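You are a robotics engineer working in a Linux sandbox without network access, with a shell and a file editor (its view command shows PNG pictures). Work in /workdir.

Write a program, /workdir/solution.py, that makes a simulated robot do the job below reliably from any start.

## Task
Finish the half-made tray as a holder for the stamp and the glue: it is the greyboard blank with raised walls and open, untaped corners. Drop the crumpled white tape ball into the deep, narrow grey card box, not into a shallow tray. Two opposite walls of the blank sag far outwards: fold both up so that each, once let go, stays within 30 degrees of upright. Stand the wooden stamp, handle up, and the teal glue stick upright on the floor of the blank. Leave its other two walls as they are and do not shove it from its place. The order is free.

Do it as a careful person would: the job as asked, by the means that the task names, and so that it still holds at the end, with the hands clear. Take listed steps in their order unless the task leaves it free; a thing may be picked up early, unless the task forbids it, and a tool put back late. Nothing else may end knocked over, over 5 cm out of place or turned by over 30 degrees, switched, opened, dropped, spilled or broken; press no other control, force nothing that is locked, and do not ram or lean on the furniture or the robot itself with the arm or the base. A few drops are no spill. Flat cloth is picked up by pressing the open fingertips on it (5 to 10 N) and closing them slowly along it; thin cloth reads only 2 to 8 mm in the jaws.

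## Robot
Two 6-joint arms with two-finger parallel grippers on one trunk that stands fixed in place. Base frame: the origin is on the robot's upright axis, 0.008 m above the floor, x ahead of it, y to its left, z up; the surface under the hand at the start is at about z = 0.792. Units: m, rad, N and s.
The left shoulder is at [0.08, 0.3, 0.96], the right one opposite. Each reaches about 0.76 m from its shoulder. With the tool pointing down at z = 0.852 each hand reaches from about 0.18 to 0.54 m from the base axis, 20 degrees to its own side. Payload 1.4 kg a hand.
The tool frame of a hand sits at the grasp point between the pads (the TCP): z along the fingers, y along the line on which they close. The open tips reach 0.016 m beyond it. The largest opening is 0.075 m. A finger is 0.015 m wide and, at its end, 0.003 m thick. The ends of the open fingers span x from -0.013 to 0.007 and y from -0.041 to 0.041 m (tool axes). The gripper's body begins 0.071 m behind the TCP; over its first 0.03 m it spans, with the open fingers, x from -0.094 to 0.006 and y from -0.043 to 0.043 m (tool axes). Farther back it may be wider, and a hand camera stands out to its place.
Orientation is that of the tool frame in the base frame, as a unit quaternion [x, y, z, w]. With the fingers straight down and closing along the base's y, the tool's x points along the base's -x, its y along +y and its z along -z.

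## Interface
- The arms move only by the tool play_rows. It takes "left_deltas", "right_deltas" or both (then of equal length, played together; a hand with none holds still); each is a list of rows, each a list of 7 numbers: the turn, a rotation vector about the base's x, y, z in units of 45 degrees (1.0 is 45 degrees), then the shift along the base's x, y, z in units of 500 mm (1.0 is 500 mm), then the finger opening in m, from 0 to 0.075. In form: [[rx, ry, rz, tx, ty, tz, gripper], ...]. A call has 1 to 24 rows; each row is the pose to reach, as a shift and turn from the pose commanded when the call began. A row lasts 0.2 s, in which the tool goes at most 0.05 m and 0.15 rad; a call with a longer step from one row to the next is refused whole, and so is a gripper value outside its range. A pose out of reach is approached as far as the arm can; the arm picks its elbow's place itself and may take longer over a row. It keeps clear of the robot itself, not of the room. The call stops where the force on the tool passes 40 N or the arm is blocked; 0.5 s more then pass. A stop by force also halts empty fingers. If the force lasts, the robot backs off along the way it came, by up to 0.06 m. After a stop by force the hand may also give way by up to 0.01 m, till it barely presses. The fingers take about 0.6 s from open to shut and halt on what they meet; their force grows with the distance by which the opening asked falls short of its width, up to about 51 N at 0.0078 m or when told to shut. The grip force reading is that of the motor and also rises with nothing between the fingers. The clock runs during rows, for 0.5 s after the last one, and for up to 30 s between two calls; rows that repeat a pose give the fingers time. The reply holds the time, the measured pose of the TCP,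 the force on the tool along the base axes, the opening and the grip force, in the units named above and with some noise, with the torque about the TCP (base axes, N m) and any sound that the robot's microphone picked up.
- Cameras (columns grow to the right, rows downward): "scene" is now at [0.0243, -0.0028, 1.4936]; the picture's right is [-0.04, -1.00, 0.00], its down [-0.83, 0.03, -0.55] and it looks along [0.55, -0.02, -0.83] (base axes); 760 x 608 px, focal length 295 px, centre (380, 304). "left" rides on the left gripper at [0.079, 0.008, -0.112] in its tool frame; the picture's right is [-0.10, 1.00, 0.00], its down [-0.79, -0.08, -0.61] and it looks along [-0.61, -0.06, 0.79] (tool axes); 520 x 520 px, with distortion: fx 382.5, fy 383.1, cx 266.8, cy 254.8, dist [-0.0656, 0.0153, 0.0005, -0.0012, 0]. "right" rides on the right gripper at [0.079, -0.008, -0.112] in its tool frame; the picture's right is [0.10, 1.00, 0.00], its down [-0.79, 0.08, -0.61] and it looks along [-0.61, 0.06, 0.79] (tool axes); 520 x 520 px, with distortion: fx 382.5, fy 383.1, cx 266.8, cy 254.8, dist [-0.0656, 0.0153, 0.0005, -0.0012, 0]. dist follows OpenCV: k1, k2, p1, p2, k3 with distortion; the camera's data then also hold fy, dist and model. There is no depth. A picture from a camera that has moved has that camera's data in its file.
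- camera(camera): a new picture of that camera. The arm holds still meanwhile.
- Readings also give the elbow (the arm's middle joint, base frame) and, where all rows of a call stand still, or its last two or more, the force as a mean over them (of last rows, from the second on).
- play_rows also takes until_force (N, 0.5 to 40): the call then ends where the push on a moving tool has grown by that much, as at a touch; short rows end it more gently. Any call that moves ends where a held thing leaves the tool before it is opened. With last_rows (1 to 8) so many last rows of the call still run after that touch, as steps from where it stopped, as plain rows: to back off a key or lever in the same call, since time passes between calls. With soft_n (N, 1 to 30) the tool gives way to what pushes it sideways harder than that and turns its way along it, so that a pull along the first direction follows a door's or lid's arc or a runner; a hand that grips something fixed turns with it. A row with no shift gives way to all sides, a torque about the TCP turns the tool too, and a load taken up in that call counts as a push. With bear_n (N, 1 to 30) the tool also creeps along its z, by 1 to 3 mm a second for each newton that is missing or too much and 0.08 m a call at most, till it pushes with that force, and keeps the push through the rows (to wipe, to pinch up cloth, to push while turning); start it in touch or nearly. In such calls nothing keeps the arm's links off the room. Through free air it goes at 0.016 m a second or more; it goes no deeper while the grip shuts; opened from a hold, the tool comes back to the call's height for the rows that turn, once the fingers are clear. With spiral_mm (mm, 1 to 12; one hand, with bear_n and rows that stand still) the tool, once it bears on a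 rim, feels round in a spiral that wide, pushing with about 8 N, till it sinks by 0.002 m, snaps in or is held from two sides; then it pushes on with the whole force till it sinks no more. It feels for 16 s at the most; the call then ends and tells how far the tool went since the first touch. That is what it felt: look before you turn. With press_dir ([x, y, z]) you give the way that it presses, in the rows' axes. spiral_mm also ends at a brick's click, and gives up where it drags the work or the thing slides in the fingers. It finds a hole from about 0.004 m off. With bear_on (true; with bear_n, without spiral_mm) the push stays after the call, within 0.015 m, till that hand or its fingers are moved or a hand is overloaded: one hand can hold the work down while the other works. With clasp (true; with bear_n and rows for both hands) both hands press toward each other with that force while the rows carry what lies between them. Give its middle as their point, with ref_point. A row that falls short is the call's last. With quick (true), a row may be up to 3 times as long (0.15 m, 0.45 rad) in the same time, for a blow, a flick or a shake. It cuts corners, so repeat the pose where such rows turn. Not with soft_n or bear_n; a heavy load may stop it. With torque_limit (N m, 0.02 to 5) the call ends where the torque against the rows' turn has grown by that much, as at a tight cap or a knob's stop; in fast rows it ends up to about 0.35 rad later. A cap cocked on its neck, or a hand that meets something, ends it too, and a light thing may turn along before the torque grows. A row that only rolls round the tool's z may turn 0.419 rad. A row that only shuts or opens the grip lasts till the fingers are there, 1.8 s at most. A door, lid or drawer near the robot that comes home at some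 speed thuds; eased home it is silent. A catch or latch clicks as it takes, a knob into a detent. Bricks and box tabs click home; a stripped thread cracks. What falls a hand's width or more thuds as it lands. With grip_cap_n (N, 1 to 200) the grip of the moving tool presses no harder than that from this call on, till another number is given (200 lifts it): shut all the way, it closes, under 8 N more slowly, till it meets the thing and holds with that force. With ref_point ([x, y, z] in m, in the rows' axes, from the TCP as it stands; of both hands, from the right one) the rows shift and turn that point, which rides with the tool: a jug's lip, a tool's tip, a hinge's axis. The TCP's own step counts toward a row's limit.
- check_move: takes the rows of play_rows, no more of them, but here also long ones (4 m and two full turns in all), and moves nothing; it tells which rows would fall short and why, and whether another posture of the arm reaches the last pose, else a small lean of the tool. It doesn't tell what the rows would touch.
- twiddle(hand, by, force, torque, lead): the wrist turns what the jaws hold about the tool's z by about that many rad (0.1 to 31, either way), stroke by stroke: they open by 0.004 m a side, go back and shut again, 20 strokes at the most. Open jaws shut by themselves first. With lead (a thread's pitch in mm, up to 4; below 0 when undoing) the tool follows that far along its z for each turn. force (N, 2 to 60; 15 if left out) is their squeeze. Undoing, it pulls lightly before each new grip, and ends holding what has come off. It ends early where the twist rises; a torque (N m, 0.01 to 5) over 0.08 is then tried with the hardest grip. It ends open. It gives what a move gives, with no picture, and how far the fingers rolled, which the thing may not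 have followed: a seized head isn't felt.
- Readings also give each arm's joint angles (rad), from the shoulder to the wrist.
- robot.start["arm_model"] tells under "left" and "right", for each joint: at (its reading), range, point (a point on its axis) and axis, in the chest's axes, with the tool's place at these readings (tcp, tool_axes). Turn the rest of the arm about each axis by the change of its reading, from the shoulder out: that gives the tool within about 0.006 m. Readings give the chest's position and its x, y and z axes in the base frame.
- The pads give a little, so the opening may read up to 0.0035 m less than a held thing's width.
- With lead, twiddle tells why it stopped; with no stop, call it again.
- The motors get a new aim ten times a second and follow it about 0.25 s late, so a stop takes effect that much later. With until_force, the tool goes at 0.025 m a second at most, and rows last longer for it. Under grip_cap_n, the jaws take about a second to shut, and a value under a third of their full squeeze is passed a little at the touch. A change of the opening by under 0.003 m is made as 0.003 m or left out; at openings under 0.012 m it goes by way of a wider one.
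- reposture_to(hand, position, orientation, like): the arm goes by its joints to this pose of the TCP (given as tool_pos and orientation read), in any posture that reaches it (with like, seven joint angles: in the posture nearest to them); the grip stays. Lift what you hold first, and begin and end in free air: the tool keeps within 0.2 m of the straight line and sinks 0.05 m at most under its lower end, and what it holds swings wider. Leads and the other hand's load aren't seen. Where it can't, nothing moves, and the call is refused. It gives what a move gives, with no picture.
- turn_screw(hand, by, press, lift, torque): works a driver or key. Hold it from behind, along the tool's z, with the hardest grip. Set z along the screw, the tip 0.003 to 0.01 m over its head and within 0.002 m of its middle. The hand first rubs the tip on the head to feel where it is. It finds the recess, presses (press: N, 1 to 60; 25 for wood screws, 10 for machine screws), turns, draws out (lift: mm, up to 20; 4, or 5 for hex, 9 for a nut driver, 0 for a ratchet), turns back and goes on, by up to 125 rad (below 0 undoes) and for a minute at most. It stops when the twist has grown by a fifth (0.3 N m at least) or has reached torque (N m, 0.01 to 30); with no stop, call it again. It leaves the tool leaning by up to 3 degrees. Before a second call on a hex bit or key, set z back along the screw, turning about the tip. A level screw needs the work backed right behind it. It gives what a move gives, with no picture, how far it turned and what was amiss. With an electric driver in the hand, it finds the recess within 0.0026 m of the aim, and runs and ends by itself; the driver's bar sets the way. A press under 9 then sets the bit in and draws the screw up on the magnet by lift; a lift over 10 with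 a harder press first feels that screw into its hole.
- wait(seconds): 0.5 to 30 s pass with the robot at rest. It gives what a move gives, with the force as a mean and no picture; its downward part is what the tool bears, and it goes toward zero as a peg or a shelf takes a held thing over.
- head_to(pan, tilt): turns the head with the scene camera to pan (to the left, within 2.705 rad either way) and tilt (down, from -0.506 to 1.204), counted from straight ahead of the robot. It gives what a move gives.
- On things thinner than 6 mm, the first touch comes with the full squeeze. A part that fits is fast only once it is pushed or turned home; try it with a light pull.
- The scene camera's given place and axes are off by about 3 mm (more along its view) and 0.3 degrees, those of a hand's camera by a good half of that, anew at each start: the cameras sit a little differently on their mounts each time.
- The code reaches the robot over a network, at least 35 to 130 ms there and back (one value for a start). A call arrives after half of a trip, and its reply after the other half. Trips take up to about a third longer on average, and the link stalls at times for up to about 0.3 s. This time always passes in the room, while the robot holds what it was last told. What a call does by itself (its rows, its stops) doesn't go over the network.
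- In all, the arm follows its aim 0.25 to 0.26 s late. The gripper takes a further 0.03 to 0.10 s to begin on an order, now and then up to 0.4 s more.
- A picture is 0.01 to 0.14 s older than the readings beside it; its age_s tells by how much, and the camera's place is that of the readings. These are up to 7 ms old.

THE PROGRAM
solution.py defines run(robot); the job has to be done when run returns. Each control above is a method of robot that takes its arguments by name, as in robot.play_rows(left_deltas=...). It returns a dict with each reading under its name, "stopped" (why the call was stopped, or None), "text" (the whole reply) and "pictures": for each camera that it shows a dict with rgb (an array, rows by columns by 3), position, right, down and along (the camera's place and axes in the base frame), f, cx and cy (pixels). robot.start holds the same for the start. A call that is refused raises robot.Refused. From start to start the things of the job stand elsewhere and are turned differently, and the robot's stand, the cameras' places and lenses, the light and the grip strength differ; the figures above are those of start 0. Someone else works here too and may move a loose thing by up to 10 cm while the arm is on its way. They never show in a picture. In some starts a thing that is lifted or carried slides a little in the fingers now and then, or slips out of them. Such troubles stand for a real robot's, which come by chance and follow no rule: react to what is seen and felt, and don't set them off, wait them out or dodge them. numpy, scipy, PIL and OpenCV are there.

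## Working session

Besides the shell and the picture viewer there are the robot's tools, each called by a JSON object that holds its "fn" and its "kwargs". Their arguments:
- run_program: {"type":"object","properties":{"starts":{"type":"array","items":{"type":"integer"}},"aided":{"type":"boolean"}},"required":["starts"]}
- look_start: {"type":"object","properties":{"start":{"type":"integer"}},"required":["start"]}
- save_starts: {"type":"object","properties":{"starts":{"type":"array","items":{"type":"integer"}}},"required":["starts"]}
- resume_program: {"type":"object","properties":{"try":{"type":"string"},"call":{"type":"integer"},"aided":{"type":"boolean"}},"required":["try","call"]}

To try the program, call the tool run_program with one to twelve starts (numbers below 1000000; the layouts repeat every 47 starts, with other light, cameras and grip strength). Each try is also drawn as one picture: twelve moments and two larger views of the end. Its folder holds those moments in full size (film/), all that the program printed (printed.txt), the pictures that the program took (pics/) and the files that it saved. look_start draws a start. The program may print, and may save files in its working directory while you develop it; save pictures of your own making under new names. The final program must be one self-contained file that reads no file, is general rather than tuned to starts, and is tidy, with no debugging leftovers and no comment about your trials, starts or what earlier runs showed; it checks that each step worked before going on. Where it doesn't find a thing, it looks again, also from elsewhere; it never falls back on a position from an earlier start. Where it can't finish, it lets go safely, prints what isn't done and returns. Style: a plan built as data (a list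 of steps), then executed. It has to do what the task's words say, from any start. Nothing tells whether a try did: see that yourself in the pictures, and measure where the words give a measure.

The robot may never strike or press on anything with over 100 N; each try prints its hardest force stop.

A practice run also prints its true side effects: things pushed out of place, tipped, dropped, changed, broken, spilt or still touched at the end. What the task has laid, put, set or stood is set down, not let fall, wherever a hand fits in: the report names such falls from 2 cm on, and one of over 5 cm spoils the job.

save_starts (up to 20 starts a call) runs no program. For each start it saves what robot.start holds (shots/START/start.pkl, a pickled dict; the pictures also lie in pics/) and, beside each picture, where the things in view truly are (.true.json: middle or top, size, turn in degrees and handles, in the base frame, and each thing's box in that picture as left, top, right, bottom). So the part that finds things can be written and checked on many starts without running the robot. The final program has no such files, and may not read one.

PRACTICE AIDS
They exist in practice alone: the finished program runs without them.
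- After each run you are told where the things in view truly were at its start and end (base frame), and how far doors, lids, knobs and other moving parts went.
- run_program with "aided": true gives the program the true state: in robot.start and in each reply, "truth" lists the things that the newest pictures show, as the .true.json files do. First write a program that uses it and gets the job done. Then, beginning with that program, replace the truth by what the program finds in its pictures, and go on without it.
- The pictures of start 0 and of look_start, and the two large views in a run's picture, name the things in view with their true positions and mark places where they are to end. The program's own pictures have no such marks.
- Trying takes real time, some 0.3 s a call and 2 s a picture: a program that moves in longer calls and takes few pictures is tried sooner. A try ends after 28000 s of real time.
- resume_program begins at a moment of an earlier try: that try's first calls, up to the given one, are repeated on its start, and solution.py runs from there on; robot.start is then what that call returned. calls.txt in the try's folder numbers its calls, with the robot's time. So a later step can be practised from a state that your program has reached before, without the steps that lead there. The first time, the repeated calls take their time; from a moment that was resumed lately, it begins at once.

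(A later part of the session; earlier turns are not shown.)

```bash
cd /workdir && cat vision.py
```

```text
"""Finish the half-made tray: bin the tape ball, fold up the sagging walls, stand stamp and glue in it.

The head camera finds the things by their shapes; a hand camera measures each one again from close
by, which also tells how far that hand truly is from its readings. Every reach is tried on a model
of the arm and the things before it is made, and every step is checked by looking.
"""
import contextlib
import copy
import itertools

import cv2
import numpy as np
from numpy.linalg import inv
from scipy.spatial.transform import Rotation

X, Y, Z = np.eye(3)
MM = 0.001
DEG = np.pi / 180


def turn(vector):
    return cv2.Rodrigues(np.asarray(vector, float))[0]


def turn_vector(matrix):
    return Rotation.from_matrix(matrix).as_rotvec()


def norm(a):
    return np.linalg.norm(a, axis=-1)


def unit(a):
    return a / np.maximum(norm(a), 1e-12)[..., None]


def bearing(a):
    return np.arctan2(a[1], a[0])


def wrap(angle):
    return (angle + np.pi) % (2 * np.pi) - np.pi


def circle(angles):
    return np.stack([np.cos(angles), np.sin(angles), 0 * angles], -1)


def pose(p=np.zeros(3), R=np.eye(3)):
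    """A 4 x 4 pose, or an array of them."""
    matrix = np.zeros(np.broadcast_shapes(np.shape(p)[:-1], np.shape(R)[:-2]) + (4, 4))
    matrix[..., :3, :3], matrix[..., :3, 3], matrix[..., 3, 3] = R, p, 1
    return matrix


def about(axis, angles):
    angles, cross = np.asarray(angles)[..., None, None], np.cross(np.eye(3), axis)
    return pose(R=np.eye(3) + np.sin(angles) * cross + (1 - np.cos(angles)) * (cross @ cross))


def place(poses):
    return poses[..., :3, 3]


def carried(poses, points):
    """The points as each of the poses places them, in one list."""
    poses = np.reshape(poses, (-1, 4, 4))
    return (points.reshape(-1, 3) @ poses[:, :3, :3].transpose(0, 2, 1) + place(poses)[:, None]).reshape(-1, 3)


def apart(a, b):
    """The distance and the angle between poses."""
    cosine = ((a[..., :3, :3] * b[..., :3, :3]).sum((-1, -2)) - 1) / 2
    return norm(place(a) - place(b)), np.arccos(np.clip(cosine, -1, 1))


def line(start, goal, step=0.02):
    shift, angle = apart(start, goal)
    shares = np.linspace(0, 1, int(max(shift, angle / 5) / step) + 2)[:, None]
    turns = Rotation.from_rotvec(shares * turn_vector((goal @ inv(start))[:3, :3])).as_matrix()
    return pose(place(start) + shares * (place(goal) - place(start)), turns @ start[:3, :3])


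# ------------------------------------------------------------------ the things

# Colours as ranges of logarithmic tones: light against white, red against green, blue against green.
WHITE = (-0.5, 1), (-0.17, 0.17), (-0.17, 0.17)
GREY = (-1.0, -0.16), (-0.05, 0.09), (-0.04, 0.11)
SHADED_GREY = (-1.7, -0.65), (-0.05, 0.09), (-0.04, 0.12)
WOOD = (-2.1, -0.4), (0.21, 0.5), (-0.65, -0.19)
TEAL = (-3, -0.3), (-1.5, -0.25), (-0.16, 0.28)


class Placed:
    """Something at p with the axes R (columns)."""

    @property
    def pose(self):
        return pose(self.p, self.R)

    @pose.setter
    def pose(self, matrix):
        self.p, self.R = place(matrix), matrix[:3, :3]


class Block:
    """A cuboid: its middle, its half sizes and its axes (columns)."""

    def __init__(self, middle, half, axes=np.eye(3)):
        self.middle, self.half, self.axes = np.asarray(middle, float), np.asarray(half, float), axes

    @classmethod
    def mm(cls, middle, size):
        return cls(np.array(middle) * MM, np.array(size) * MM / 2)

    def distance(self, points):
        outside = np.abs((points - self.middle) @ self.axes) - self.half
        return norm(np.maximum(outside, 0)) + np.minimum(outside.max(-1), 0)

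    def hides(self, points, eye):
        start = (points - self.middle) @ self.axes
        ray = (eye - points) @ self.axes + 1e-12
        half = self.half - 0.1 * MM
        a, b = (-half - start) / ray, (half - start) / ray
        return np.maximum(np.minimum(a, b).max(1), 0) < np.minimum(np.maximum(a, b).min(1), 1)

    def edges(self, spacing):
        for k in np.flatnonzero(self.half > 3 * MM):
            count = max(2, round(2 * self.half[k] / spacing))
            spots = itertools.product((np.arange(count) * 2 + 1) / count - 1, (-1, 1), (-1, 1))
            points = self.middle + (np.roll(list(spots), k, 1) * self.half) @ self.axes.T
            yield points, np.tile(self.axes[:, k], (len(points), 1))


class Thing(Placed):
    """A shape made of blocks and a turned part, with the middle of its foot at p and its axes R."""
    blocks = ()         # flat-sided parts
    profile = ()        # the turned part: (radius, height) in mm, from the bottom up
    rings = ()          # circles that show on it
    cores = ()          # blocks that stand for the turned part when it is an obstacle
    radius = 50 * MM    # of a sphere that holds it
    colour = GREY
    coloured = ()       # points, in mm, at which that colour shows
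    symmetry = np.pi    # the least turn that leaves it looking the same; 0 if round
    falls = ()          # how it lies when tipped over: its turn in degrees, its middle's height in mm
    spacing = 7 * MM    # between the points of its outline
    roughness = 0.3 * MM
    rolls = (0,)        # of the hand, in degrees from level jaws, at which it can be gripped
    bulk = -1           # no other thing can be nearer than this to its middle
    sure = 0.4          # the least likeness that counts as having seen it

    def __init__(self):
        self.p, self.R, self.walls, self.came_from = None, np.eye(3), np.zeros(0), None
        self.seen = self.met = False        # at the last look, and at any

    def at(self, p, R=None):
        twin = copy.copy(self)
        twin.p, twin.R = p, self.R if R is None else R
        return twin

    def adopt(self, twin):
        self.p, self.R, self.walls = twin.p, twin.R, twin.walls
        self.seen = self.met = True

    def fallen(self):
        """Its poses when it lies tipped over with its middle above the origin."""
        return [pose(Z * height * MM, turn(tip * DEG)) @ pose(-Z * self.height / 2) for tip, height in self.falls]

    def resting(self, spot):
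        """It in all the ways in which it can stand or lie at that spot."""
        step = 0.014 / self.radius
        poses = [about(Z, bearing(spot) + np.arange(0, self.symmetry + 1e-6, step) - self.symmetry / 2)]
        poses += [about(Z, np.arange(0, 2 * np.pi, step)) @ fallen for fallen in self.fallen()]
        return [self.at(spot + place(rest), rest[:3, :3]) for rest in np.vstack(poses)]

    def variants(self):
        """How else it may look where it was last seen."""
        return []

    @contextlib.contextmanager
    def imagined(self, elsewhere):
        real, self.pose = self.pose, elsewhere
        try:
            yield
        finally:
            self.pose = real

    @property
    def middle(self):
        return self.p + self.R[:, 2] * self.height / 2

    @property
    def crisp(self):
        """Whether its outline is true enough to measure a camera by."""
        return self.roughness < MM

    @property
    def lean(self):
        return np.arccos(np.clip(self.R[2, 2], -1, 1))

    @property
    def lies(self):
        return bool(self.falls and self.lean > 1)

    def own(self, points):
        return (points - self.p) @ self.R

    def base(self, points):
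        return points @ self.R.T + self.p

    def gaps(self, points):
        """Each point's distance from it, up to 0.04 m."""
        gaps, near = np.full(len(points), 0.04), norm(points - self.middle) < self.radius + 0.04
        if near.any():
            points = self.own(points[near])
            gaps[near] = np.min([block.distance(points) for block in (*self.blocks, *self.cores)], 0)
        return gaps

    def gap(self, points):
        return self.gaps(points).min()

    @property
    def gape(self):
        """The opening with which the fingers come to it."""
        return min(self.width + (22 if self.lies else 40) * MM, 75 * MM)

    @property
    def release(self):
        """The opening with which they leave it."""
        return self.width + 18 * MM

    def hulls(self):
        corners = np.array(list(itertools.product((-1, 1), repeat=3)))
        return [self.base(block.middle + corners * block.half @ block.axes.T)
                for block in (*self.blocks, *self.cores)]

    def skin(self):
        """Points on its edges, in its own axes."""
        return np.vstack([edge[0] for block in (*self.blocks, *self.cores) for edge in block.edges(12 * MM)])

    def colouring(self, view, shifts):
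        """How far the view has its colour where it is, from 0 to 1, for each shift in pixels."""
        pixels = view.project(self.base(np.array(self.coloured) * MM)) + shifts[:, None]
        return view.pick(view.paint(self.colour), pixels).sum(1) / np.maximum(view.pick(view.free, pixels).sum(1), 1)

    def hides(self, points, eye):
        points, eye = self.own(points), self.own(eye)
        return np.any([block.hides(points, eye) for block in (*self.blocks, *self.cores)], 0)

    def round_edges(self, eye):
        """The limbs and rings of the turned part as seen from eye, in the thing's own axes."""
        profile = np.array(self.profile) * MM
        along = np.r_[0, np.cumsum(norm(np.diff(profile, axis=0)))]
        steps = np.arange(0, along[-1], 0.1 * MM)
        smooth = np.ones(9) / 9
        r, z = (np.convolve(np.interp(steps, along, column), smooth, "valid") for column in profile.T)
        out, up = unit(np.c_[np.gradient(z), -np.gradient(r)]).T
        cosine = (r * out + up * (z - eye[2])) / (np.maximum(out, 1e-6) * norm(eye[:2]))
        r, z, out, up, cosine = (a[np.abs(cosine) < 1] for a in (r, z, out, up, cosine))
        for side in (-1, 1) if len(r) else ():
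            radial = circle(bearing(eye) + side * np.arccos(cosine))
            points = radial * r[:, None] + np.outer(z, Z)
            rays = unit(points - eye)
            seen_length = np.r_[0, np.cumsum(norm(np.diff(rays, axis=0)))] * norm(eye)
            keep = np.unique(seen_length // self.spacing, return_index=True)[1]
            yield points[keep], unit(np.cross(radial * out[:, None] + np.outer(up, Z), rays))[keep]
        for radius, height in np.reshape(self.rings, (-1, 2)) * MM:
            radial = circle(bearing(eye) + np.linspace(-1.1, 1.1, round(2.2 * radius / self.spacing) + 1))
            yield radial * radius + height * Z, np.cross(Z, radial)

    def outline(self, eye):
        """Points on the edges that show from eye, their directions, and the block that each is on."""
        eye, blocks = self.own(eye), self.blocks
        pieces = [(*edge, k) for k, block in enumerate(blocks) for edge in block.edges(self.spacing)]
        if self.profile:
            pieces += [(*edge, -1) for edge in self.round_edges(eye)]
        points, tangents = (np.vstack([piece[i] for piece in pieces]) for i in (0, 1))
        part = np.concatenate([np.full(len(piece[0]), piece[2]) for piece in pieces])
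        shows = np.ones(len(points), bool)
        for block in blocks:
            shows &= ~block.hides(points, eye)
        if self.profile:
            radius, height = np.array(self.profile).T * MM
            sight = points[:, None] + unit(eye - points)[:, None] * np.arange(3, 70, 4)[:, None] * MM
            solid = np.interp(sight[..., 2], height, radius, left=0, right=0) - 0.4 * MM
            shows &= (norm(sight[..., :2]) > solid).all(1)
        return self.base(points[shows]), tangents[shows] @ self.R.T, part[shows]


class Blank(Thing):
    """Wall k is hinged on the floor's edge at k quarter turns from x; its angle is 0 when flat."""
    name, height, radius, half, card = "blank", 33.5 * MM, 95 * MM, 49.4 * MM, 1.3 * MM
    sagging = (1, 3)

    def __init__(self):
        super().__init__()
        self.walls = np.array([73, 39, 73, 39]) * DEG

    @property
    def blocks(self):
        blocks = []
        for k, angle in enumerate(self.walls):
            out = circle(k * np.pi / 2)
            axes = turn(Z * k * np.pi / 2) @ turn(-Y * angle)
            middle = out * self.half + (Z * self.card + axes[:, 0] * self.height) / 2
            blocks.append(Block(middle, [self.height / 2, self.half - self.card / 2, self.card / 2], axes))
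        return blocks + [Block(Z * self.card / 2, [self.half, self.half, self.card / 2])]

    @property
    def coloured(self):
        spots = np.array(list(itertools.product((-0.4, 0.4), (-0.7, 0, 0.7), [0])))
        return np.vstack([block.middle + spots * block.half @ block.axes.T for block in self.blocks]) / MM

    def resting(self, spot):
        """Once it has been met, it keeps its axes: with all walls up, nothing else tells them apart."""
        return [twin for twin in super().resting(spot) if not self.met or twin.R[:, 0] @ self.R[:, 0] > 0.75]

    def variants(self):
        variants = []
        for k, angle in itertools.product(self.sagging, np.array([40, 52, 64, 76]) * DEG):
            variants.append(self.at(self.p))
            variants[-1].walls = np.where(np.arange(4) == k, angle, self.walls)
        return variants

    def crease(self, k):
        """The middle of wall k's crease and the level direction outwards from it."""
        out = circle(k * np.pi / 2)
        return self.base(out * self.half + Z * self.card / 2), self.R @ out


def open_box(length, width, height, card=1.6):
    return ([Block.mm((s * (length - card) / 2, 0, height / 2), (card, width, height)) for s in (-1, 1)]
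            + [Block.mm((0, s * (width - card) / 2, height / 2), (length, card, height)) for s in (-1, 1)]
            + [Block.mm((0, 0, card / 2), (length - 2 * card, width - 2 * card, card))])


class Box(Thing):
    name, height, radius, colour = "box", 60 * MM, 68 * MM, SHADED_GREY
    blocks = open_box(94.7, 74.7, 60)
    coloured = list(itertools.product((-34, 0, 34), (-22, 22), (10, 52)))


class Stamp(Thing):
    name, height, spacing, colour = "stamp", 75 * MM, 3.5 * MM, WOOD
    blocks = [Block.mm((0, 0, 10), (56, 28, 14)), Block.mm((0, 0, 1.5), (52, 24, 3))]
    profile = [(8.3, 17), (6, 26), (6, 42), (12.3, 54), (14, 63), (9.5, 72), (0, 75)]
    cores = [Block.mm((0, 0, 33), (12, 12, 32)), Block.mm((0, 0, 61), (25, 25, 26))]
    coloured = [(0, 0, 66), (0, 0, 56), (0, 0, 38), (0, 0, 20), (19, 0, 16), (-19, 0, 16)]
    falls = [(X * 90, 14), (Y * 107, 20.5)]
    hold, width, squeeze = 61 * MM, 28 * MM, 25
    rolls = (0, -28, 28)


class Glue(Thing):
    name, height, spacing, colour, symmetry = "glue", 97 * MM, 3.5 * MM, TEAL, 0
    profile = [(0, -0.1), (12, 0), (12, 94), (9, 96.2), (0, 97)]
    rings = [(12, 18.5), (12, 22), (12, 60)]
    cores = [Block.mm((0, 0, 48.5), (22, 22, 97))]
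    coloured = [(0, 0, 68), (0, 0, 78), (0, 0, 88)]
    falls = [(X * 90, 12)]
    hold, width, squeeze = 70 * MM, 24 * MM, 18


class Ball(Thing):
    name, height, spacing, colour, symmetry = "ball", 44 * MM, 4 * MM, WHITE, 0
    profile = [(25.5 * np.sin(a), 18.5 - 25.5 * np.cos(a)) for a in np.linspace(0.75, np.pi, 48)]
    cores = [Block.mm((0, 0, 22), (42, 42, 42))]
    normals = unit(circle(np.arange(120) * 2.4) + np.outer(np.tan(np.arcsin(np.linspace(-0.99, 0.99, 120))), Z))
    roughness, sure, bulk = 1.6 * MM, 0.25, 14 * MM
    hold, width, squeeze = 23 * MM, 46 * MM, 14
    rolls = (0, -20, 20)

    def outline(self, eye):
        """Only the upper arc: the underside is lost in its own shadow."""
        points, tangents, part = super().outline(eye)
        upper = points[:, 2] >= np.percentile(points[:, 2], 42)
        return points[upper], tangents[upper], part[upper]

    def colouring(self, view, shifts):
        """It is as white as the paper around it, but grows darker down its near side."""
        normals = self.normals[self.normals @ unit(view.p - self.middle) > 0.4]
        pixels = view.project(self.middle + normals * self.height / 2) + shifts[:, None]
        light, up = view.pick(view.tones[..., 0], pixels), normals[:, 2]
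        shaded = (light * (up - up.mean()) / up.std()).mean(1) / np.hypot(light.std(1), 0.1)
        return ramp(shaded, 0.3, 0.6) * ramp(view.pick(view.paint(self.colour), pixels[:, up > 0.5]).mean(1), 0.3, 0.9)


# ------------------------------------------------------------------ seeing

def ramp(values, low, high):
    return np.clip((values - low) / (high - low), 0, 1)


def rank(found):
    """A thing that lies pointing away looks like one that stands, so lying needs the better likeness."""
    return found[0] - 0.1 * found[1].lean


def colour_cast(tones):
    """The commonest nearly neutral tint in the brighter half of a picture."""
    pixels = cv2.GaussianBlur(tones, (0, 0), 1.5)[::3, ::3].reshape(-1, 3)
    pixels = pixels[pixels[:, 0] < np.log(245)]
    tints, cast = pixels[pixels[:, 0] >= np.median(pixels[:, 0]), 1:], np.zeros(2)
    for _ in range(6):
        cast = np.average(tints, 0, np.exp(-(norm(tints - cast) / 0.09) ** 2) + 1e-12)
    return cast


class View(Placed):
    """A picture without its distortion, and its camera at p with the axes R (right, down, along)."""

    def __init__(self, picture, others=()):
        self.f = np.array([picture["f"], picture.get("fy", picture["f"])])
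        self.centre = np.array([picture["cx"], picture["cy"]]) - 0.5
        self.p = np.array(picture["position"], float)
        self.R = turn(turn_vector(np.array([picture[k] for k in ("right", "down", "along")]).T))
        self.others = others
        self.rgb = np.ascontiguousarray(picture["rgb"])
        if picture.get("dist") is not None:
            lens = np.array([[self.f[0], 0, self.centre[0]], [0, self.f[1], self.centre[1]], [0, 0, 1]])
            self.rgb = cv2.undistort(self.rgb, lens, np.array(picture["dist"], float))
        red, green, blue = np.log(self.rgb.astype(np.float32) + 8).transpose(2, 0, 1)
        self.tones = np.dstack([(red + 2 * green + blue) / 4, red - green, blue - green])
        self.tones -= np.r_[np.percentile(self.tones[..., 0], 95), colour_cast(self.tones)]
        self.free = np.zeros(self.rgb.shape[:2], np.float32)
        self.free[3:-3, 3:-3] = 1
        self.cache = {}

    def project(self, points):
        seen = (points - self.p) @ self.R
        return seen[..., :2] / np.maximum(seen[..., 2:], 0.01) * self.f + self.centre

    def ray(self, pixel):
        return unit(self.R @ np.r_[(pixel - self.centre) / self.f, 1])

    def scale(self, point):
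        """Pixels to the metre at that point."""
        return self.f[0] / max((point - self.p) @ self.R[:, 2], 0.03)

    def mask(self, hulls, margin):
        for hull in hulls:
            corners = cv2.convexHull(self.project(hull).astype(np.int32))
            cv2.fillConvexPoly(self.free, corners, 0)
            cv2.polylines(self.free, [corners], True, 0, 2 * margin)

    def changes(self, earlier, but=()):
        """This view with all masked that is as it was in an earlier one, but for these hulls."""
        difference = cv2.blur(self.rgb.astype(np.float32) - earlier.rgb, (4, 4))
        view = copy.copy(self)
        view.free = (np.abs(difference).max(2) < 0.09 * np.percentile(self.rgb, 98)).astype(np.float32)
        view.mask(but, 1)
        view.free, view.cache = self.free * (1 - cv2.erode(view.free, np.ones((23, 23)))), {}
        return view

    def bare(self, spot):
        """Whether the table is light and plain around that spot; its edge and clutter are dark or gaudy."""
        disc = spot + circle(np.arange(60) * 2.4) * 0.04 * np.sqrt(np.linspace(0, 1, 60))[:, None]
        tones = self.pick(self.tones, self.project(disc))
        return tones[:, 0].min() > -0.7 and norm(tones[:, 1:]).max() < 0.4

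    def pick(self, image, pixels):
        """The image's values at the nearest whole pixels."""
        rows, columns = image.shape[:2]
        u, v = (np.clip(pixels[..., i] + 0.5, 0, n - 1).astype(int) for i, n in enumerate((columns, rows)))
        return image[v, u]

    def slopes(self, blur):
        """The tones' slopes, and each pixel's edge as a complex number of twice its direction."""
        blur = 0.7 * 1.25 ** max(0, round(np.log(blur / 0.7) / np.log(1.25)))
        if blur not in self.cache:
            soft = cv2.GaussianBlur(self.tones, (0, 0), blur) * np.float32(2.5 * np.hypot(blur, 0.9) / 8)
            du, dv = cv2.Sobel(soft, -1, 1, 0), cv2.Sobel(soft, -1, 0, 1)
            power = (du * du + dv * dv).sum(2)
            nearby = cv2.dilate(power, np.ones((2 * round(1.3 * blur) + 1,) * 2))
            edge = ((du + 1j * dv) ** 2).sum(2) / np.sqrt((power + 1e-9) * (nearby + 0.1 ** 2))
            self.cache[blur] = du, dv, edge * self.free
        return self.cache[blur]

    def paint(self, colour):
        """How much each pixel is of that colour, from 0 to 1."""
        if colour not in self.cache:
            tones, (low, high) = cv2.GaussianBlur(self.tones, (0, 0), 0.8), np.transpose(colour)
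            beyond = np.maximum(low - tones, tones - high) / [0.25, 0.1, 0.1]
            self.cache[colour] = np.clip(1 - beyond, 0, 1).prod(2) * self.free
        return self.cache[colour]

    def trace(self, thing):
        """The thing's outline: points, pixels, directions across it, parts, and how many points are hidden."""
        points, tangents, part = thing.outline(self.p)
        shows = np.ones(len(points), bool)
        for other in self.others:
            if other.name != thing.name and norm(other.p - thing.p) < 0.25:
                shows &= ~other.hides(points, self.p)
        if shows.sum() > 8:
            points, tangents, part = points[shows], tangents[shows], part[shows]
        pixels = self.project(points)
        across = unit(self.project(points + tangents * MM) - pixels)[:, ::-1] * [1, -1]
        return points, pixels, across, part, np.sum(~shows)

    def likeness(self, thing, slack=0.0, shifts=np.zeros((1, 2))):
        """How well the picture shows the thing's edges and colour, for each shift in pixels."""
        _, pixels, across, _, hidden = self.trace(thing)
        edge = self.slopes(max(slack, thing.roughness, 0.5 * MM) * self.scale(thing.middle))[2]
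        pixels = pixels + shifts[:, None]
        agreement = (self.pick(edge, pixels) @ (across[:, 0] - 1j * across[:, 1]) ** 2).real
        agreement /= np.maximum(self.pick(self.free, pixels).sum(1), 0.65 * (len(across) + hidden))
        return agreement * ramp(thing.colouring(self, shifts), -0.3, 0.9)

    def search(self, guesses, reach, count, slack=3.3 * MM):
        """So many of the guesses and their shifts, of up to reach metres, that fit best."""
        found = []
        for guess in guesses:
            scale = self.scale(guess.middle)
            steps = np.arange(-reach * scale, reach * scale, max(1.0, 0.8 * slack * scale))
            shifts = np.stack(np.meshgrid(steps, steps), -1).reshape(-1, 2)
            shifts = shifts[guess.colouring(self, shifts) > 0.2]
            if len(shifts):
                likeness = self.likeness(guess, slack, shifts)
                for _ in range(max(count // len(guesses), 1)):
                    found.append((likeness.max(), guess, shifts[likeness.argmax()]))
                    likeness[norm(shifts - found[-1][2]) < 3 * slack * scale] = -1
        return [entry[1:] for entry in sorted(found, key=rank, reverse=True)[:count]]

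    def snap(self, pixels, across, reach, blur):
        """How far across the outline the nearest good edge lies, and how far to trust that."""
        steps = np.arange(-np.ceil(2 * reach) - 1, np.ceil(2 * reach) + 2) / 2
        line = (pixels[:, None] + across[:, None] * steps[:, None]).astype(np.float32)
        du, dv = (cv2.remap(slope, line, None, cv2.INTER_CUBIC) for slope in self.slopes(blur)[:2])
        u, v = across.T[:, :, None, None]
        strength = np.maximum(norm(du * u + dv * v) - norm(du * v - dv * u), 0)
        before, here, after = strength[:, :-2], strength[:, 1:-1], strength[:, 2:]
        merit = here / (here + 0.08) * ((here > before) & (here >= after))
        merit *= self.pick(self.free, line[:, 1:-1])
        best = np.arange(len(pixels)), (merit * np.exp(-(steps[1:-1] / reach) ** 2)).argmax(1)
        bend = np.maximum(2 * here[best] - before[best] - after[best], 1e-6)
        return steps[1:-1][best[1]] + np.clip((after[best] - before[best]) / bend, -1, 1) / 4, merit[best]

    def fit(self, thing, shift, doubt, pivot=np.zeros(3)):
        """Move the thing and the camera until the outline lies on the picture's edges.

        doubt holds how far each may be off: the camera's turn about pivot and its shift, the thing's
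        turn and shift, then its walls' angles. Gives the likeness, the thing and the corrected view.
        """
        view, start, state = copy.copy(self), thing, np.zeros(len(doubt))
        scale = self.scale(thing.middle)
        for reach in np.array([0, 0, 6, 5, 4, 3, 3, 2, 2, 1.5, 1, 1]) * MM:
            points, pixels, across, part, _ = view.trace(thing)
            if reach:
                reach = max(reach * scale, 2.5 * thing.roughness * scale, 1 + reach / (4 * MM))
                gap, trust = view.snap(pixels, across, reach, max(reach / 6, thing.roughness * scale))
            else:
                points, across = np.repeat(points, 2, 0), np.tile(np.eye(2), (len(points), 1))
                gap = across @ (self.project(start.middle) + shift - view.project(thing.middle))
                trust, part, reach = np.full(len(gap), 0.3), np.full(len(gap), -1), 10
            seen = (points - view.p) @ view.R
            pull = across * view.f / seen[:, 2:]
            pull = np.c_[pull, -(pull * seen[:, :2]).sum(1) / seen[:, 2]] @ view.R.T
            columns = [-np.cross(points - pivot, pull), -pull, np.cross(points - thing.p, pull), pull]
            for k in range(len(thing.walls)):
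                hinge, out = thing.crease(k)
                columns.append(np.cross(points - hinge, pull) @ np.cross(out, Z) * (part == k))
            slope, step = np.column_stack(columns) * doubt, np.zeros(len(doubt))
            for _ in range(4):
                weight = trust / (1 + (3 * (gap - slope @ step) / reach) ** 2) / (1 + reach)
                step = np.linalg.solve(slope.T * weight @ slope + np.eye(len(doubt)),
                                       slope.T @ (weight * gap) - state)
            state += step
            change = state * doubt
            view.R = turn(change[:3]) @ self.R
            view.p = pivot + turn(change[:3]) @ (self.p - pivot) + change[3:6]
            thing = start.at(start.p + change[9:12], turn(change[6:9]) @ start.R)
            thing.walls = start.walls + change[12:]
        clear = all(other.gap(thing.middle[None]) > thing.bulk for other in self.others if other.name != thing.name)
        return view.likeness(thing)[0] * clear, thing, view

    def find(self, guesses, reach, doubt, tries=1, pivot=np.zeros(3)):
        """The best fit of the first guess and of the most promising ones, shifted by up to reach metres."""
        starts = [(guesses[0], 0)] + self.search(guesses, reach, tries)
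        return max((self.fit(*start, doubt, pivot) for start in starts), key=rank)

    def shows(self, thing, share=0.7):
        return norm(thing.p - self.p) < 0.42 and self.pick(self.free, self.trace(thing)[1]).mean() > share


def doubts(thing, camera_turn=0.0, camera_shift=0.0, spin=0.3, slide=0.02, lean=0.0, rise=0.0, walls=0.0):
    spin = spin if thing.symmetry or thing.lies else lean
    return np.r_[np.ones(3) * camera_turn, np.ones(3) * camera_shift, lean, lean, spin, slide, slide, rise,
                 [walls if k in thing.sagging else walls / 8 for k in range(len(thing.walls))]]
```

```bash
cd /workdir && cat motion.py plan.py
```

```text
from vision import *


# ------------------------------------------------------------------ the arms

FAST, STEADY, SLOW, CREEP = 0.04, 0.02, 0.008, 0.003    # metres a row
LAG = np.array([4, 12, 10, 7, 6, 6]) * 0.001            # by which friction holds each joint back, in rad
WIDE = 0.075
FULL_GRIP = 200
BACK = pose(-Z * 60 * MM)                               # from where the hand comes to a thing

# Cross-sections of the hand in mm, in the tool's axes: x from and to, y from and to, z.
FINGER = [(-6, 2, 0, 3, 16), (-17, 6, 0, 6, -6), (-76, 6, 0, 28, -62)]
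PLATE = [(-94, 7, -45, 45, -62), (-94, 7, -45, 45, -101)]
MOTOR = [(-74, -14, -30, 30, -101), (-74, -14, -30, 30, -200)]
STALK = [(-14, 76, -10, 10, -112), (-14, 76, -10, 10, -128)]
CAMERA = [(76, 96, -18, 18, -110), (76, 96, -18, 18, -132)]


class Trouble(Exception):
    """Something is not as it should be, so the step is begun anew."""


def skin(sections):
    """Points all over each of the solids between these cross-sections."""
    grid = np.array(list(itertools.product(np.linspace(0, 1, 5), repeat=3)))
    u, v, w = grid[(grid % 1 == 0).any(1)].T
    solids = []
    for first, second in zip(sections, sections[1:]):
        x0, x1, y0, y1, z = np.outer(first, 1 - w) + np.outer(second, w)
        solids.append(np.c_[x0 + u * (x1 - x0), y0 + v * (y1 - y0), z] * MM)
    return np.array(solids)


FINGER_SKIN = skin(FINGER)
BODY_SKIN = np.hstack([skin(PLATE), skin(MOTOR), skin(STALK), skin(CAMERA)])[0]


def fingers(opening):
    finger = FINGER_SKIN + Y * opening / 2
    return np.vstack([finger, finger * [1, -1, 1]])


def between(rows, at):
    """The rows interpolated at fractional row numbers."""
    return np.column_stack([np.interp(at, np.arange(len(rows)), column) for column in np.transpose(rows)])


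class Linkage:
    """One arm's joints: yaw, shoulder, elbow (0 when straight), wrist pitch, wrist yaw and roll."""

    def __init__(self, model, chest):
        foot, shoulder, _, elbow, wrist, knuckle, flange = np.array(model["point"]) + chest
        tool = np.array(model["tool_axes"])
        knuckle = flange + tool[2] * ((knuckle - flange) @ tool[2])
        self.origin = np.r_[foot[:2], shoulder[2]]
        links = np.diff([self.origin, shoulder, elbow, wrist, knuckle], axis=0)
        self.lengths = norm(links)
        self.tcp = tool @ (model["tcp"] + chest - knuckle)
        straight = model["at"][3] - np.arccos(unit(links[1]) @ unit(links[2]))
        limits = np.delete(model["range"], 2, 0)
        self.low, self.high = limits.T - [0, 0, straight, -straight, limits[4].mean(), 0]
        self.low[2] = 0.22

    def forward(self, joints):
        links = [X * self.lengths[0], *np.outer(self.lengths[1:], Z), np.zeros(3), self.tcp]
        tool = pose(self.origin)
        for axis, angle, link in zip((Z, Y, Y, Y, X, Z), np.moveaxis(joints, -1, 0), links):
            tool = tool @ about(axis, angle) @ pose(link)
        return tool

    def inverse(self, tool):
        out, upper, fore, last = self.lengths
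        x, y, z = np.moveaxis(place(tool) - tool[..., :3, :3] @ self.tcp - self.origin, -1, 0)
        yaw = np.arctan2(y, x)
        axes = about(Z, -yaw) @ tool
        pitch = np.arctan2(axes[..., 0, 2], axes[..., 2, 2]) % (2 * np.pi)
        ahead, up = np.hypot(x, y) - out - last * np.sin(pitch), z - last * np.cos(pitch)
        elbow = np.arccos(np.clip((ahead ** 2 + up ** 2 - upper ** 2 - fore ** 2) / (2 * upper * fore), -1, 1))
        shoulder = np.arctan2(ahead, up) - np.arctan2(fore * np.sin(elbow), upper + fore * np.cos(elbow))
        return np.stack([yaw, shoulder, elbow, pitch - shoulder - elbow,
                         -np.arcsin(np.clip(axes[..., 1, 2], -1, 1)),
                         np.arctan2(axes[..., 1, 0], axes[..., 1, 1])], -1)

    def within(self, joints, margin=0.015):
        return ((joints > self.low + margin) & (joints < self.high - margin)).all(-1)


class Arm:
    """Moves one hand. Poses are true ones: the readings, corrected by what its camera has shown."""

    def __init__(self, robot, side):
        self.robot, self.side = robot, side
        self.linkage = Linkage(robot.start["arm_model"][side], np.array(robot.start["chest position"]))
        self.offset, self.twist, self.measured = np.zeros(3), np.eye(4), False
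        self.held = self.grasp = None                   # grasp: the hand's pose in the held thing's axes
        self.read(robot.start)
        self.aim, self.jaws = self.joints, WIDE         # as last commanded

    def read(self, reply):
        axes = Rotation.from_quat(reply[self.side + "_orientation"]).as_matrix()
        self.reading = pose(reply[self.side + "_tool_pos"], axes)
        self.joints = self.linkage.inverse(self.reading)
        self.opening = reply[self.side + "_opening"]
        self.carry_along()

    def carry_along(self):
        if self.held:
            self.held.pose = self.pose @ inv(self.grasp)

    @property
    def pose(self):
        return pose(self.offset) @ self.reading @ self.twist

    def correct(self, true_pose):
        self.offset = place(true_pose) - place(self.reading)
        self.twist = pose(R=(inv(self.reading) @ true_pose)[:3, :3])
        self.carry_along()

    def skin(self, opening=None):
        """Points all over the hand and what it holds, in the tool's axes."""
        held = [carried(inv(self.grasp), self.held.skin())] if self.held else []
        return np.vstack([*fingers(opening or self.opening), BODY_SKIN, *held])

    def pose_at(self, joints):
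        return pose(self.offset) @ self.linkage.forward(joints) @ self.twist

    def joints_for(self, poses):
        return self.linkage.inverse(pose(-self.offset) @ poses @ self.twist.T)

    def strain(self, poses):
        """How awkward each pose is for the arm; infinite if it is out of easy reach."""
        joints = self.joints_for(poses)
        cost = (4 * np.maximum(0.9 - joints[..., 2], 0) ** 2 + 4 * np.maximum(joints[..., 3] - 1.5, 0) ** 2
                + 0.6 * joints[..., 4] ** 2 + 0.3 * joints[..., 5] ** 2 + 2 * (1 + poses[..., 2, 2]))
        reserve = np.array([0.1, 0.1, 0.22, 0.08, 0.3, 0.1]) * (0.5 if self.held else 1)
        return np.where(self.linkage.within(joints, reserve), cost, np.inf)

    def play(self, aims, **options):
        """Play rows of joint angles and an opening; gives why the arm stopped short, if it did."""
        for first in range(0, len(aims), 24):
            part = aims[first:first + 24]
            start, poses = self.linkage.forward(self.aim), self.linkage.forward(part[:, :6])
            rows = np.c_[turn_vector((poses @ inv(start))[:, :3, :3]) / (45 * DEG),
                         (place(poses) - place(start)) / 0.5, np.clip(part[:, 6], 0, WIDE)]
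            try:
                reply = self.robot.play_rows(**{self.side + "_deltas": rows.tolist()}, **options)
            except self.robot.Refused as refusal:
                return str(refusal)
            self.read(reply)
            self.aim, self.jaws = part[-1, :6], part[-1, 6]
            if reply["stopped"] or "out of reach" in reply["text"]:
                self.aim = self.joints
                return reply["stopped"] or "out of reach"
        return None

    def follow(self, postures, pace, openings=None):
        """Go through these postures, each joint's aim leading it by as much as it lags."""
        keys = np.vstack([np.r_[self.joints, self.jaws],
                          np.c_[postures, np.broadcast_to(self.jaws if openings is None else openings,
                                                          len(postures))]])
        lead = np.r_[LAG, 0] * np.clip(np.diff(keys, axis=0) / 0.002, -1, 1)
        keys = np.vstack([np.r_[self.aim, self.jaws], *np.stack([keys[:-1] + lead, keys[1:] + lead], 1)])
        fine = np.linspace(0, len(keys) - 1, 16 * len(keys) - 15)
        poses = self.linkage.forward(between(keys, fine)[:, :6])
        shift, angle = apart(poses[1:], poses[:-1])
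        time = np.r_[0, np.cumsum(np.maximum(shift, angle / 3.2) / pace + 1e-6)]
        rows = np.linspace(0, time[-1], int(time[-1]) + 2)[1:]
        stopped = self.play(between(keys, np.interp(rows, time, fine)))
        if stopped and self.held:
            self.grip(0)
        self.check_hold()
        if stopped:
            raise Trouble(f"the {self.side} arm stopped: {stopped}")

    def reach(self, poses):
        joints = self.joints_for(poses)
        if not self.linkage.within(joints).all():
            raise Trouble(f"a pose is out of the {self.side} arm's reach")
        return joints

    def move(self, goal, pace=STEADY, exact=False):
        """Go there in a straight line; if exact, make up for what the readings show to be missing."""
        self.follow(self.reach(line(self.pose, goal)[1:]), pace)
        for _ in range(2 if exact else 0):
            if apart(self.pose, goal)[0] > 1.6 * MM:
                self.follow([self.reach(goal)], STEADY)

    def withdraw(self):
        """Draw back along the fingers, as nearly as the joints allow."""
        postures = self.joints_for(line(self.pose, self.pose @ BACK)[1:])
        self.follow(np.clip(postures, self.linkage.low + 0.03, self.linkage.high - 0.03), STEADY)

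    def lower(self, way):
        """Go down by that much, or until something is touched."""
        postures = self.joints_for(line(self.pose, pose(-Z * way) @ self.pose, SLOW))
        self.play(np.c_[postures, np.full(len(postures), self.jaws)], until_force=8)

    def grip(self, opening, force=None):
        options = {"grip_cap_n": force} if force else {}
        self.play(np.array([np.r_[self.aim, opening]] * 2), **options)

    def check_hold(self):
        if self.held and self.opening < 7 * MM:
            thing, self.held = self.held, None
            thing.pose, thing.seen = pose(np.r_[thing.middle[:2], place(thing.came_from)[2]]), False
            raise Trouble(f"the {thing.name} is not in the fingers")

    def take(self, thing):
        self.grip(0, thing.squeeze)
        thing.came_from, grasp = thing.pose, inv(thing.pose) @ self.pose
        self.held, self.grasp = thing, grasp @ pose(Y * carried(inv(grasp), Z * thing.hold)[0])
        self.check_hold()

    def let_go(self):
        thing, self.held = self.held, None
        self.grip(thing.release)
from motion import *


# ------------------------------------------------------------------ finding ways

TABLE = 0.80            # the table's rough height, until a hand's camera has measured it
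BLOCKED = 100           # the cost of a way on which the hand would touch something
LIFT = 48 * MM          # takes a thing over the blank's walls or the box's rim
FOLD_GAPE = 36 * MM     # takes in a sagging wall from its crease to its edge
DOWN = about(Y, np.pi)


def slants(headings, tilts):
    """Orientations of the hand with its jaws level, its fingers tilted from straight down towards a heading."""
    return (about(Z, headings)[:, None] @ about(Y, -np.asarray(tilts)) @ DOWN).reshape(-1, 4, 4)


SLANTS = slants(np.arange(0, 360, 10) * DEG, np.arange(0, 91, 5) * DEG)
ALL_SLANTS = slants(np.arange(0, 360, 10) * DEG, np.arange(-150, 151, 10) * DEG)


def choices(*factors):
    """All products of one pose from each factor, and their costs. A factor is (poses, costs)."""
    poses, costs = np.eye(4)[None], np.zeros(1)
    for options, prices in factors:
        options = np.reshape(options, (-1, 4, 4))
        poses = (poses[:, None] @ options).reshape(-1, 4, 4)
        costs = np.add.outer(costs, np.broadcast_to(prices, len(options))).ravel()
    return poses, costs


def tightness(gaps, ample=0.03):
    gaps = np.array(gaps)
    lack = np.maximum(1 - gaps / ample, 0)
    return (3 * lack ** 2 + 14 * lack ** 10 + BLOCKED * (gaps < 2 * MM)).sum()


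def cheapest(costs, extra):
    """The least of cost plus extra(*index), and its index. extra is asked only where it can matter."""
    best, choice = BLOCKED, None
    for index in zip(*np.unravel_index(np.argsort(costs, axis=None), costs.shape)):
        if costs[index] >= best:
            break
        total = costs[index] + extra(*index)
        if total < best:
            best, choice = total, index
    return best, choice


def remembered(function, columns=slice(None)):
    """The function of a pose, worked out only once for all poses that are alike in these columns."""
    known = {}

    def recall(at):
        key = (at[:, columns].round(3) + 0.0).tobytes()
        if key not in known:
            known[key] = function(at)
        return known[key]

    return recall


class Bench:
    """What is known of the table and the things on it, and how a hand can move among them."""

    def __init__(self):
        self.table = TABLE
        self.things = self.blank, self.box, self.stamp, self.glue, self.ball = (
            Blank(), Box(), Stamp(), Glue(), Ball())

    def known(self, *but):
        return [thing for thing in self.things if thing.p is not None and thing not in but]

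    def crowding(self, poses, opening, but, slack=0.0):
        """The cost of how near the hand comes to the table and the things at these poses."""
        tips, body = carried(poses, fingers(opening)), carried(poses, BODY_SKIN)
        gaps = [min(thing.gap(tips), thing.gap(body) - 6 * MM) for thing in self.known(but)]
        return (tightness(np.r_[gaps, body[:, 2].min() - self.table - 6 * MM] + slack)
                + tightness([tips[:, 2].min() - self.table + 3 * MM + slack], 8 * MM))

    def route(self, arm, goal):
        """Postures from where the arm is to the goal, raised as far as the things between ask for."""
        ends, things = np.array([arm.joints, goal]), self.known(arm.held)
        routes, rises = [], np.array([0, 0.04, 0.08, 0.13, 0.2, 0.3])
        for rise in rises:
            raised = np.minimum(ends + [0, -rise, 0, rise, 0, 0], arm.linkage.high - 0.05)
            routes.append(np.array([ends[0], *between(raised, [0.02, 0.98]), ends[1]]))

        def cost(index):
            poses = arm.pose_at(between(routes[index], np.r_[0.3, 0.6, np.linspace(1, 2, 20), 2.4, 2.7]))
            points = carried(poses, arm.skin())
            afar = np.min([norm((points - thing.p)[:, :2]) for thing in things] or [1], 0)
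            clutter = self.table + np.interp(afar, [0.2, 0.3], [0.02, 0.11])
            gaps = np.min([points[:, 2] - clutter] + [thing.gaps(points) for thing in things], 0)
            gaps = gaps.reshape(len(poses), -1).min(1)
            return sum(np.maximum(1 - gaps / 0.035, 0) ** 2 + 10 * np.maximum(1 - gaps / 0.012, 0))

        choice = cheapest(2 * rises, cost)[1]
        return routes[choice[0] if choice else -1][1:]

    def viewpoint(self, arm, thing, like=None):
        """A pose for a good look at the thing, on the way to the pose like, if that is given."""
        aside = [0, -0.06, 0.06] if arm.held else [0]
        poses, costs = choices((pose(thing.middle) @ SLANTS, 0),
                               (pose(np.outer([-0.14, -0.17, -0.21], Z) - X * 0.005), [0, 0.15, 0.35]),
                               (pose(np.outer(aside, Y)), 0))
        costs += arm.strain(poses) + 60 * np.maximum(self.table + 0.135 - place(poses)[:, 2], 0)
        eyes = carried(poses, skin(CAMERA)[0].mean(0))
        costs += 8 * np.maximum(0.6 - unit(eyes - thing.middle)[:, 2], 0)
        if arm.held and arm.held.crisp:
            costs += 8 * (1 - (poses @ inv(arm.grasp))[:, 2, 2])
        if like is not None:
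            costs += 3 * apart(poses, like)[1] ** 2
        points, others = thing.base(thing.skin()), self.known(arm.held)

        def cost(index):
            hidden = sum(other.hides(points, eyes[index]).mean() for other in others if other is not thing)
            if arm.held:
                with arm.held.imagined(poses[index] @ inv(arm.grasp)):
                    hidden += arm.held.hides(points, eyes[index]).mean()
            hand = carried(poses[index], arm.skin(None if arm.held else WIDE))
            return 6 * hidden + tightness([other.gap(hand) for other in others], 0.04)

        choice = cheapest(costs, cost)[1]
        if not choice:
            raise Trouble(f"the {arm.side} hand cannot get a view of the {thing.name}")
        return poses[choice]

    def way_to_put(self, arm, thing, grasps, pick_costs, targets, target_costs, onward=None):
        """The best pair of a grasp and a target: its cost, the grasp, and the thing's pose when put.

        onward gives for a target the cost of what is to follow.
        """
        poses = targets @ grasps[:, None]
        if thing is self.ball and not onward:
            poses = np.broadcast_to(targets, poses.shape)
        costs = np.max([arm.strain(hands) for hands in (pose(Z * LIFT) @ poses, poses, poses @ BACK)], 0)

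        @remembered
        def crowding(hand):
            return self.crowding([pose(Z * LIFT) @ hand, hand, hand @ BACK], thing.release, thing,
                                 3 * MM if arm.held else 0)

        def cost(grasp, target):
            crowded = crowding(poses[grasp, target])
            return crowded + (onward(targets[target]) if onward and crowded < BLOCKED else 0)

        best, choice = cheapest(costs + pick_costs[:, None] + target_costs, cost)
        return (best, grasps[choice[0]], poses[choice] @ inv(grasps[choice[0]])) if choice else (best, None, None)

    def way_to_move(self, arm, thing, targets, target_costs, onward=None):
        grasps, costs = choices((pose(Z * thing.hold) @ (ALL_SLANTS if thing.lies else SLANTS), 0),
                                (about(Z, np.array(thing.rolls) * DEG), np.abs(thing.rolls) / 8),
                                (pose(np.outer([0, -(12 if thing.lies else 7) * MM], Z)), [0, 2]))
        poses = thing.pose @ grasps
        keys = np.stack([poses @ BACK, poses, pose(Z * LIFT) @ poses], 1)
        costs += arm.strain(keys).max(1)
        for index in np.flatnonzero(costs < BLOCKED):
            costs[index] += self.crowding(keys[index], thing.gape, thing)
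        leeway = 0 if thing is self.ball and not onward else 40 if thing.lies else 10
        free = costs <= min(BLOCKED, costs.min() + leeway)
        return self.way_to_put(arm, thing, grasps[free], costs[free], targets, target_costs, onward)

    def targets_in_box(self, ball):
        """Poses of the hand at which the ball hangs in or over the box's mouth, and their costs."""
        heights = np.array([18, 25, 34, 45, 55])
        return choices((self.box.pose @ pose(np.outer([0, -10 * MM, 10 * MM], X)), [0, 1, 1]),
                       (pose(np.outer(self.box.height + heights * MM, Z)), heights / 6),
                       (SLANTS, 0), (about(Z, [0, -0.7, 0.7]), [0, 1, 1]))

    def targets_in_blank(self, thing):
        """Poses at which the thing stands on the blank's floor, best in its own half, and their costs."""
        blank, points = self.blank, thing.skin()
        half = np.sign(sum((thing.p - other.p) @ blank.R[:, 1] for other in self.known(blank, self.box, self.ball)))
        poses, costs = choices((blank.pose @ pose(np.outer([-22 * MM, 0, 22 * MM], X) + Z * blank.card), 0),
                               (pose(np.outer([24, 18, 12, -24], Y) * MM * half), [0, 0.7, 1.5, 8]),
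                               (about(Z, np.arange(0, 360, 10) * DEG), 0))
        for index, target in enumerate(poses):
            stood = carried(target, points)
            inside = blank.half - np.abs(blank.own(stood)[:, :2]).max()
            costs[index] += 2 * tightness([inside] + [other.gap(stood) for other in self.known(thing, blank)],
                                          16 * MM)
        return poses[costs < BLOCKED], costs[costs < BLOCKED]

    def targets_aside(self, thing, bare):
        """Poses on the bare table, best nearby and clear of the blank's walls, and their costs."""
        steps = np.arange(-6, 7) * 0.04
        spots = np.reshape([spot for spot in self.blank.base(np.array([(x, y, 0) for x in steps[2:8] for y in steps]))
                            if bare(spot) and all(norm(other.p - spot) > other.radius + 0.03
                                                  for other in self.known(thing))], (-1, 3))
        costs = 20 * norm(spots - thing.p) + 6 * (np.abs(self.blank.own(spots)[:, 1]) < 0.15)
        return choices((pose(spots), costs), (about(Z, np.arange(0, 360, 15) * DEG), 0),
                       ([np.eye(4)] + thing.fallen() * thing.lies, 0))

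    def way_to_fold(self, arm, k):
        """The cost, the hand's pose in the blank's axes with its fingertips over wall k's crease, and
        the same pose leaning inwards as far as it must while it comes down beside a neighbouring thing."""
        blank, out = self.blank, circle(k * np.pi / 2)
        spots, banks = np.array([-36, -20, -5, 10, 24, 36]), np.array([0, 8, 16])
        (pinches, _), (banked, costs) = (
            choices((pose(out * blank.half + np.outer(spots * MM, X)), np.abs(spots - 5) / 40),
                    (about(np.cross(out, Z), angles), banks / 5),
                    (pose(Z * 6 * MM) @ slants([0], np.arange(15, 61, 5) * DEG), 0),
                    (pose([-2 * MM, 0, -16 * MM]), 0)) for angles in (0 * banks, banks * DEG))
        coming = blank.pose @ pose([out * 8 * MM + Z * LIFT, out * 8 * MM, out * 16 * MM]) @ banked[:, None]
        folding = blank.pose @ pose([out * 4 * MM, Z * 12 * MM, Z * LIFT]) @ pinches[:, None]
        costs += arm.strain(np.hstack([coming, folding])).max(1)
        neighbours = [blank.blocks[(k + side) % 4] for side in (-1, 1)]

        def cost(index):
            tips = carried([pinches[index], banked[index]], fingers(10 * MM))
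            return (tightness([wall.distance(tips).min() for wall in neighbours], 15 * MM)
                    + min(self.crowding(coming[index, 2], FOLD_GAPE, blank), 20)
                    + max(self.crowding(coming[index, :2], FOLD_GAPE, blank),
                          self.crowding(folding[index], 22 * MM, blank)))

        best, choice = cheapest(costs, cost)
        return best, choice and pinches[choice], choice and banked[choice]
```

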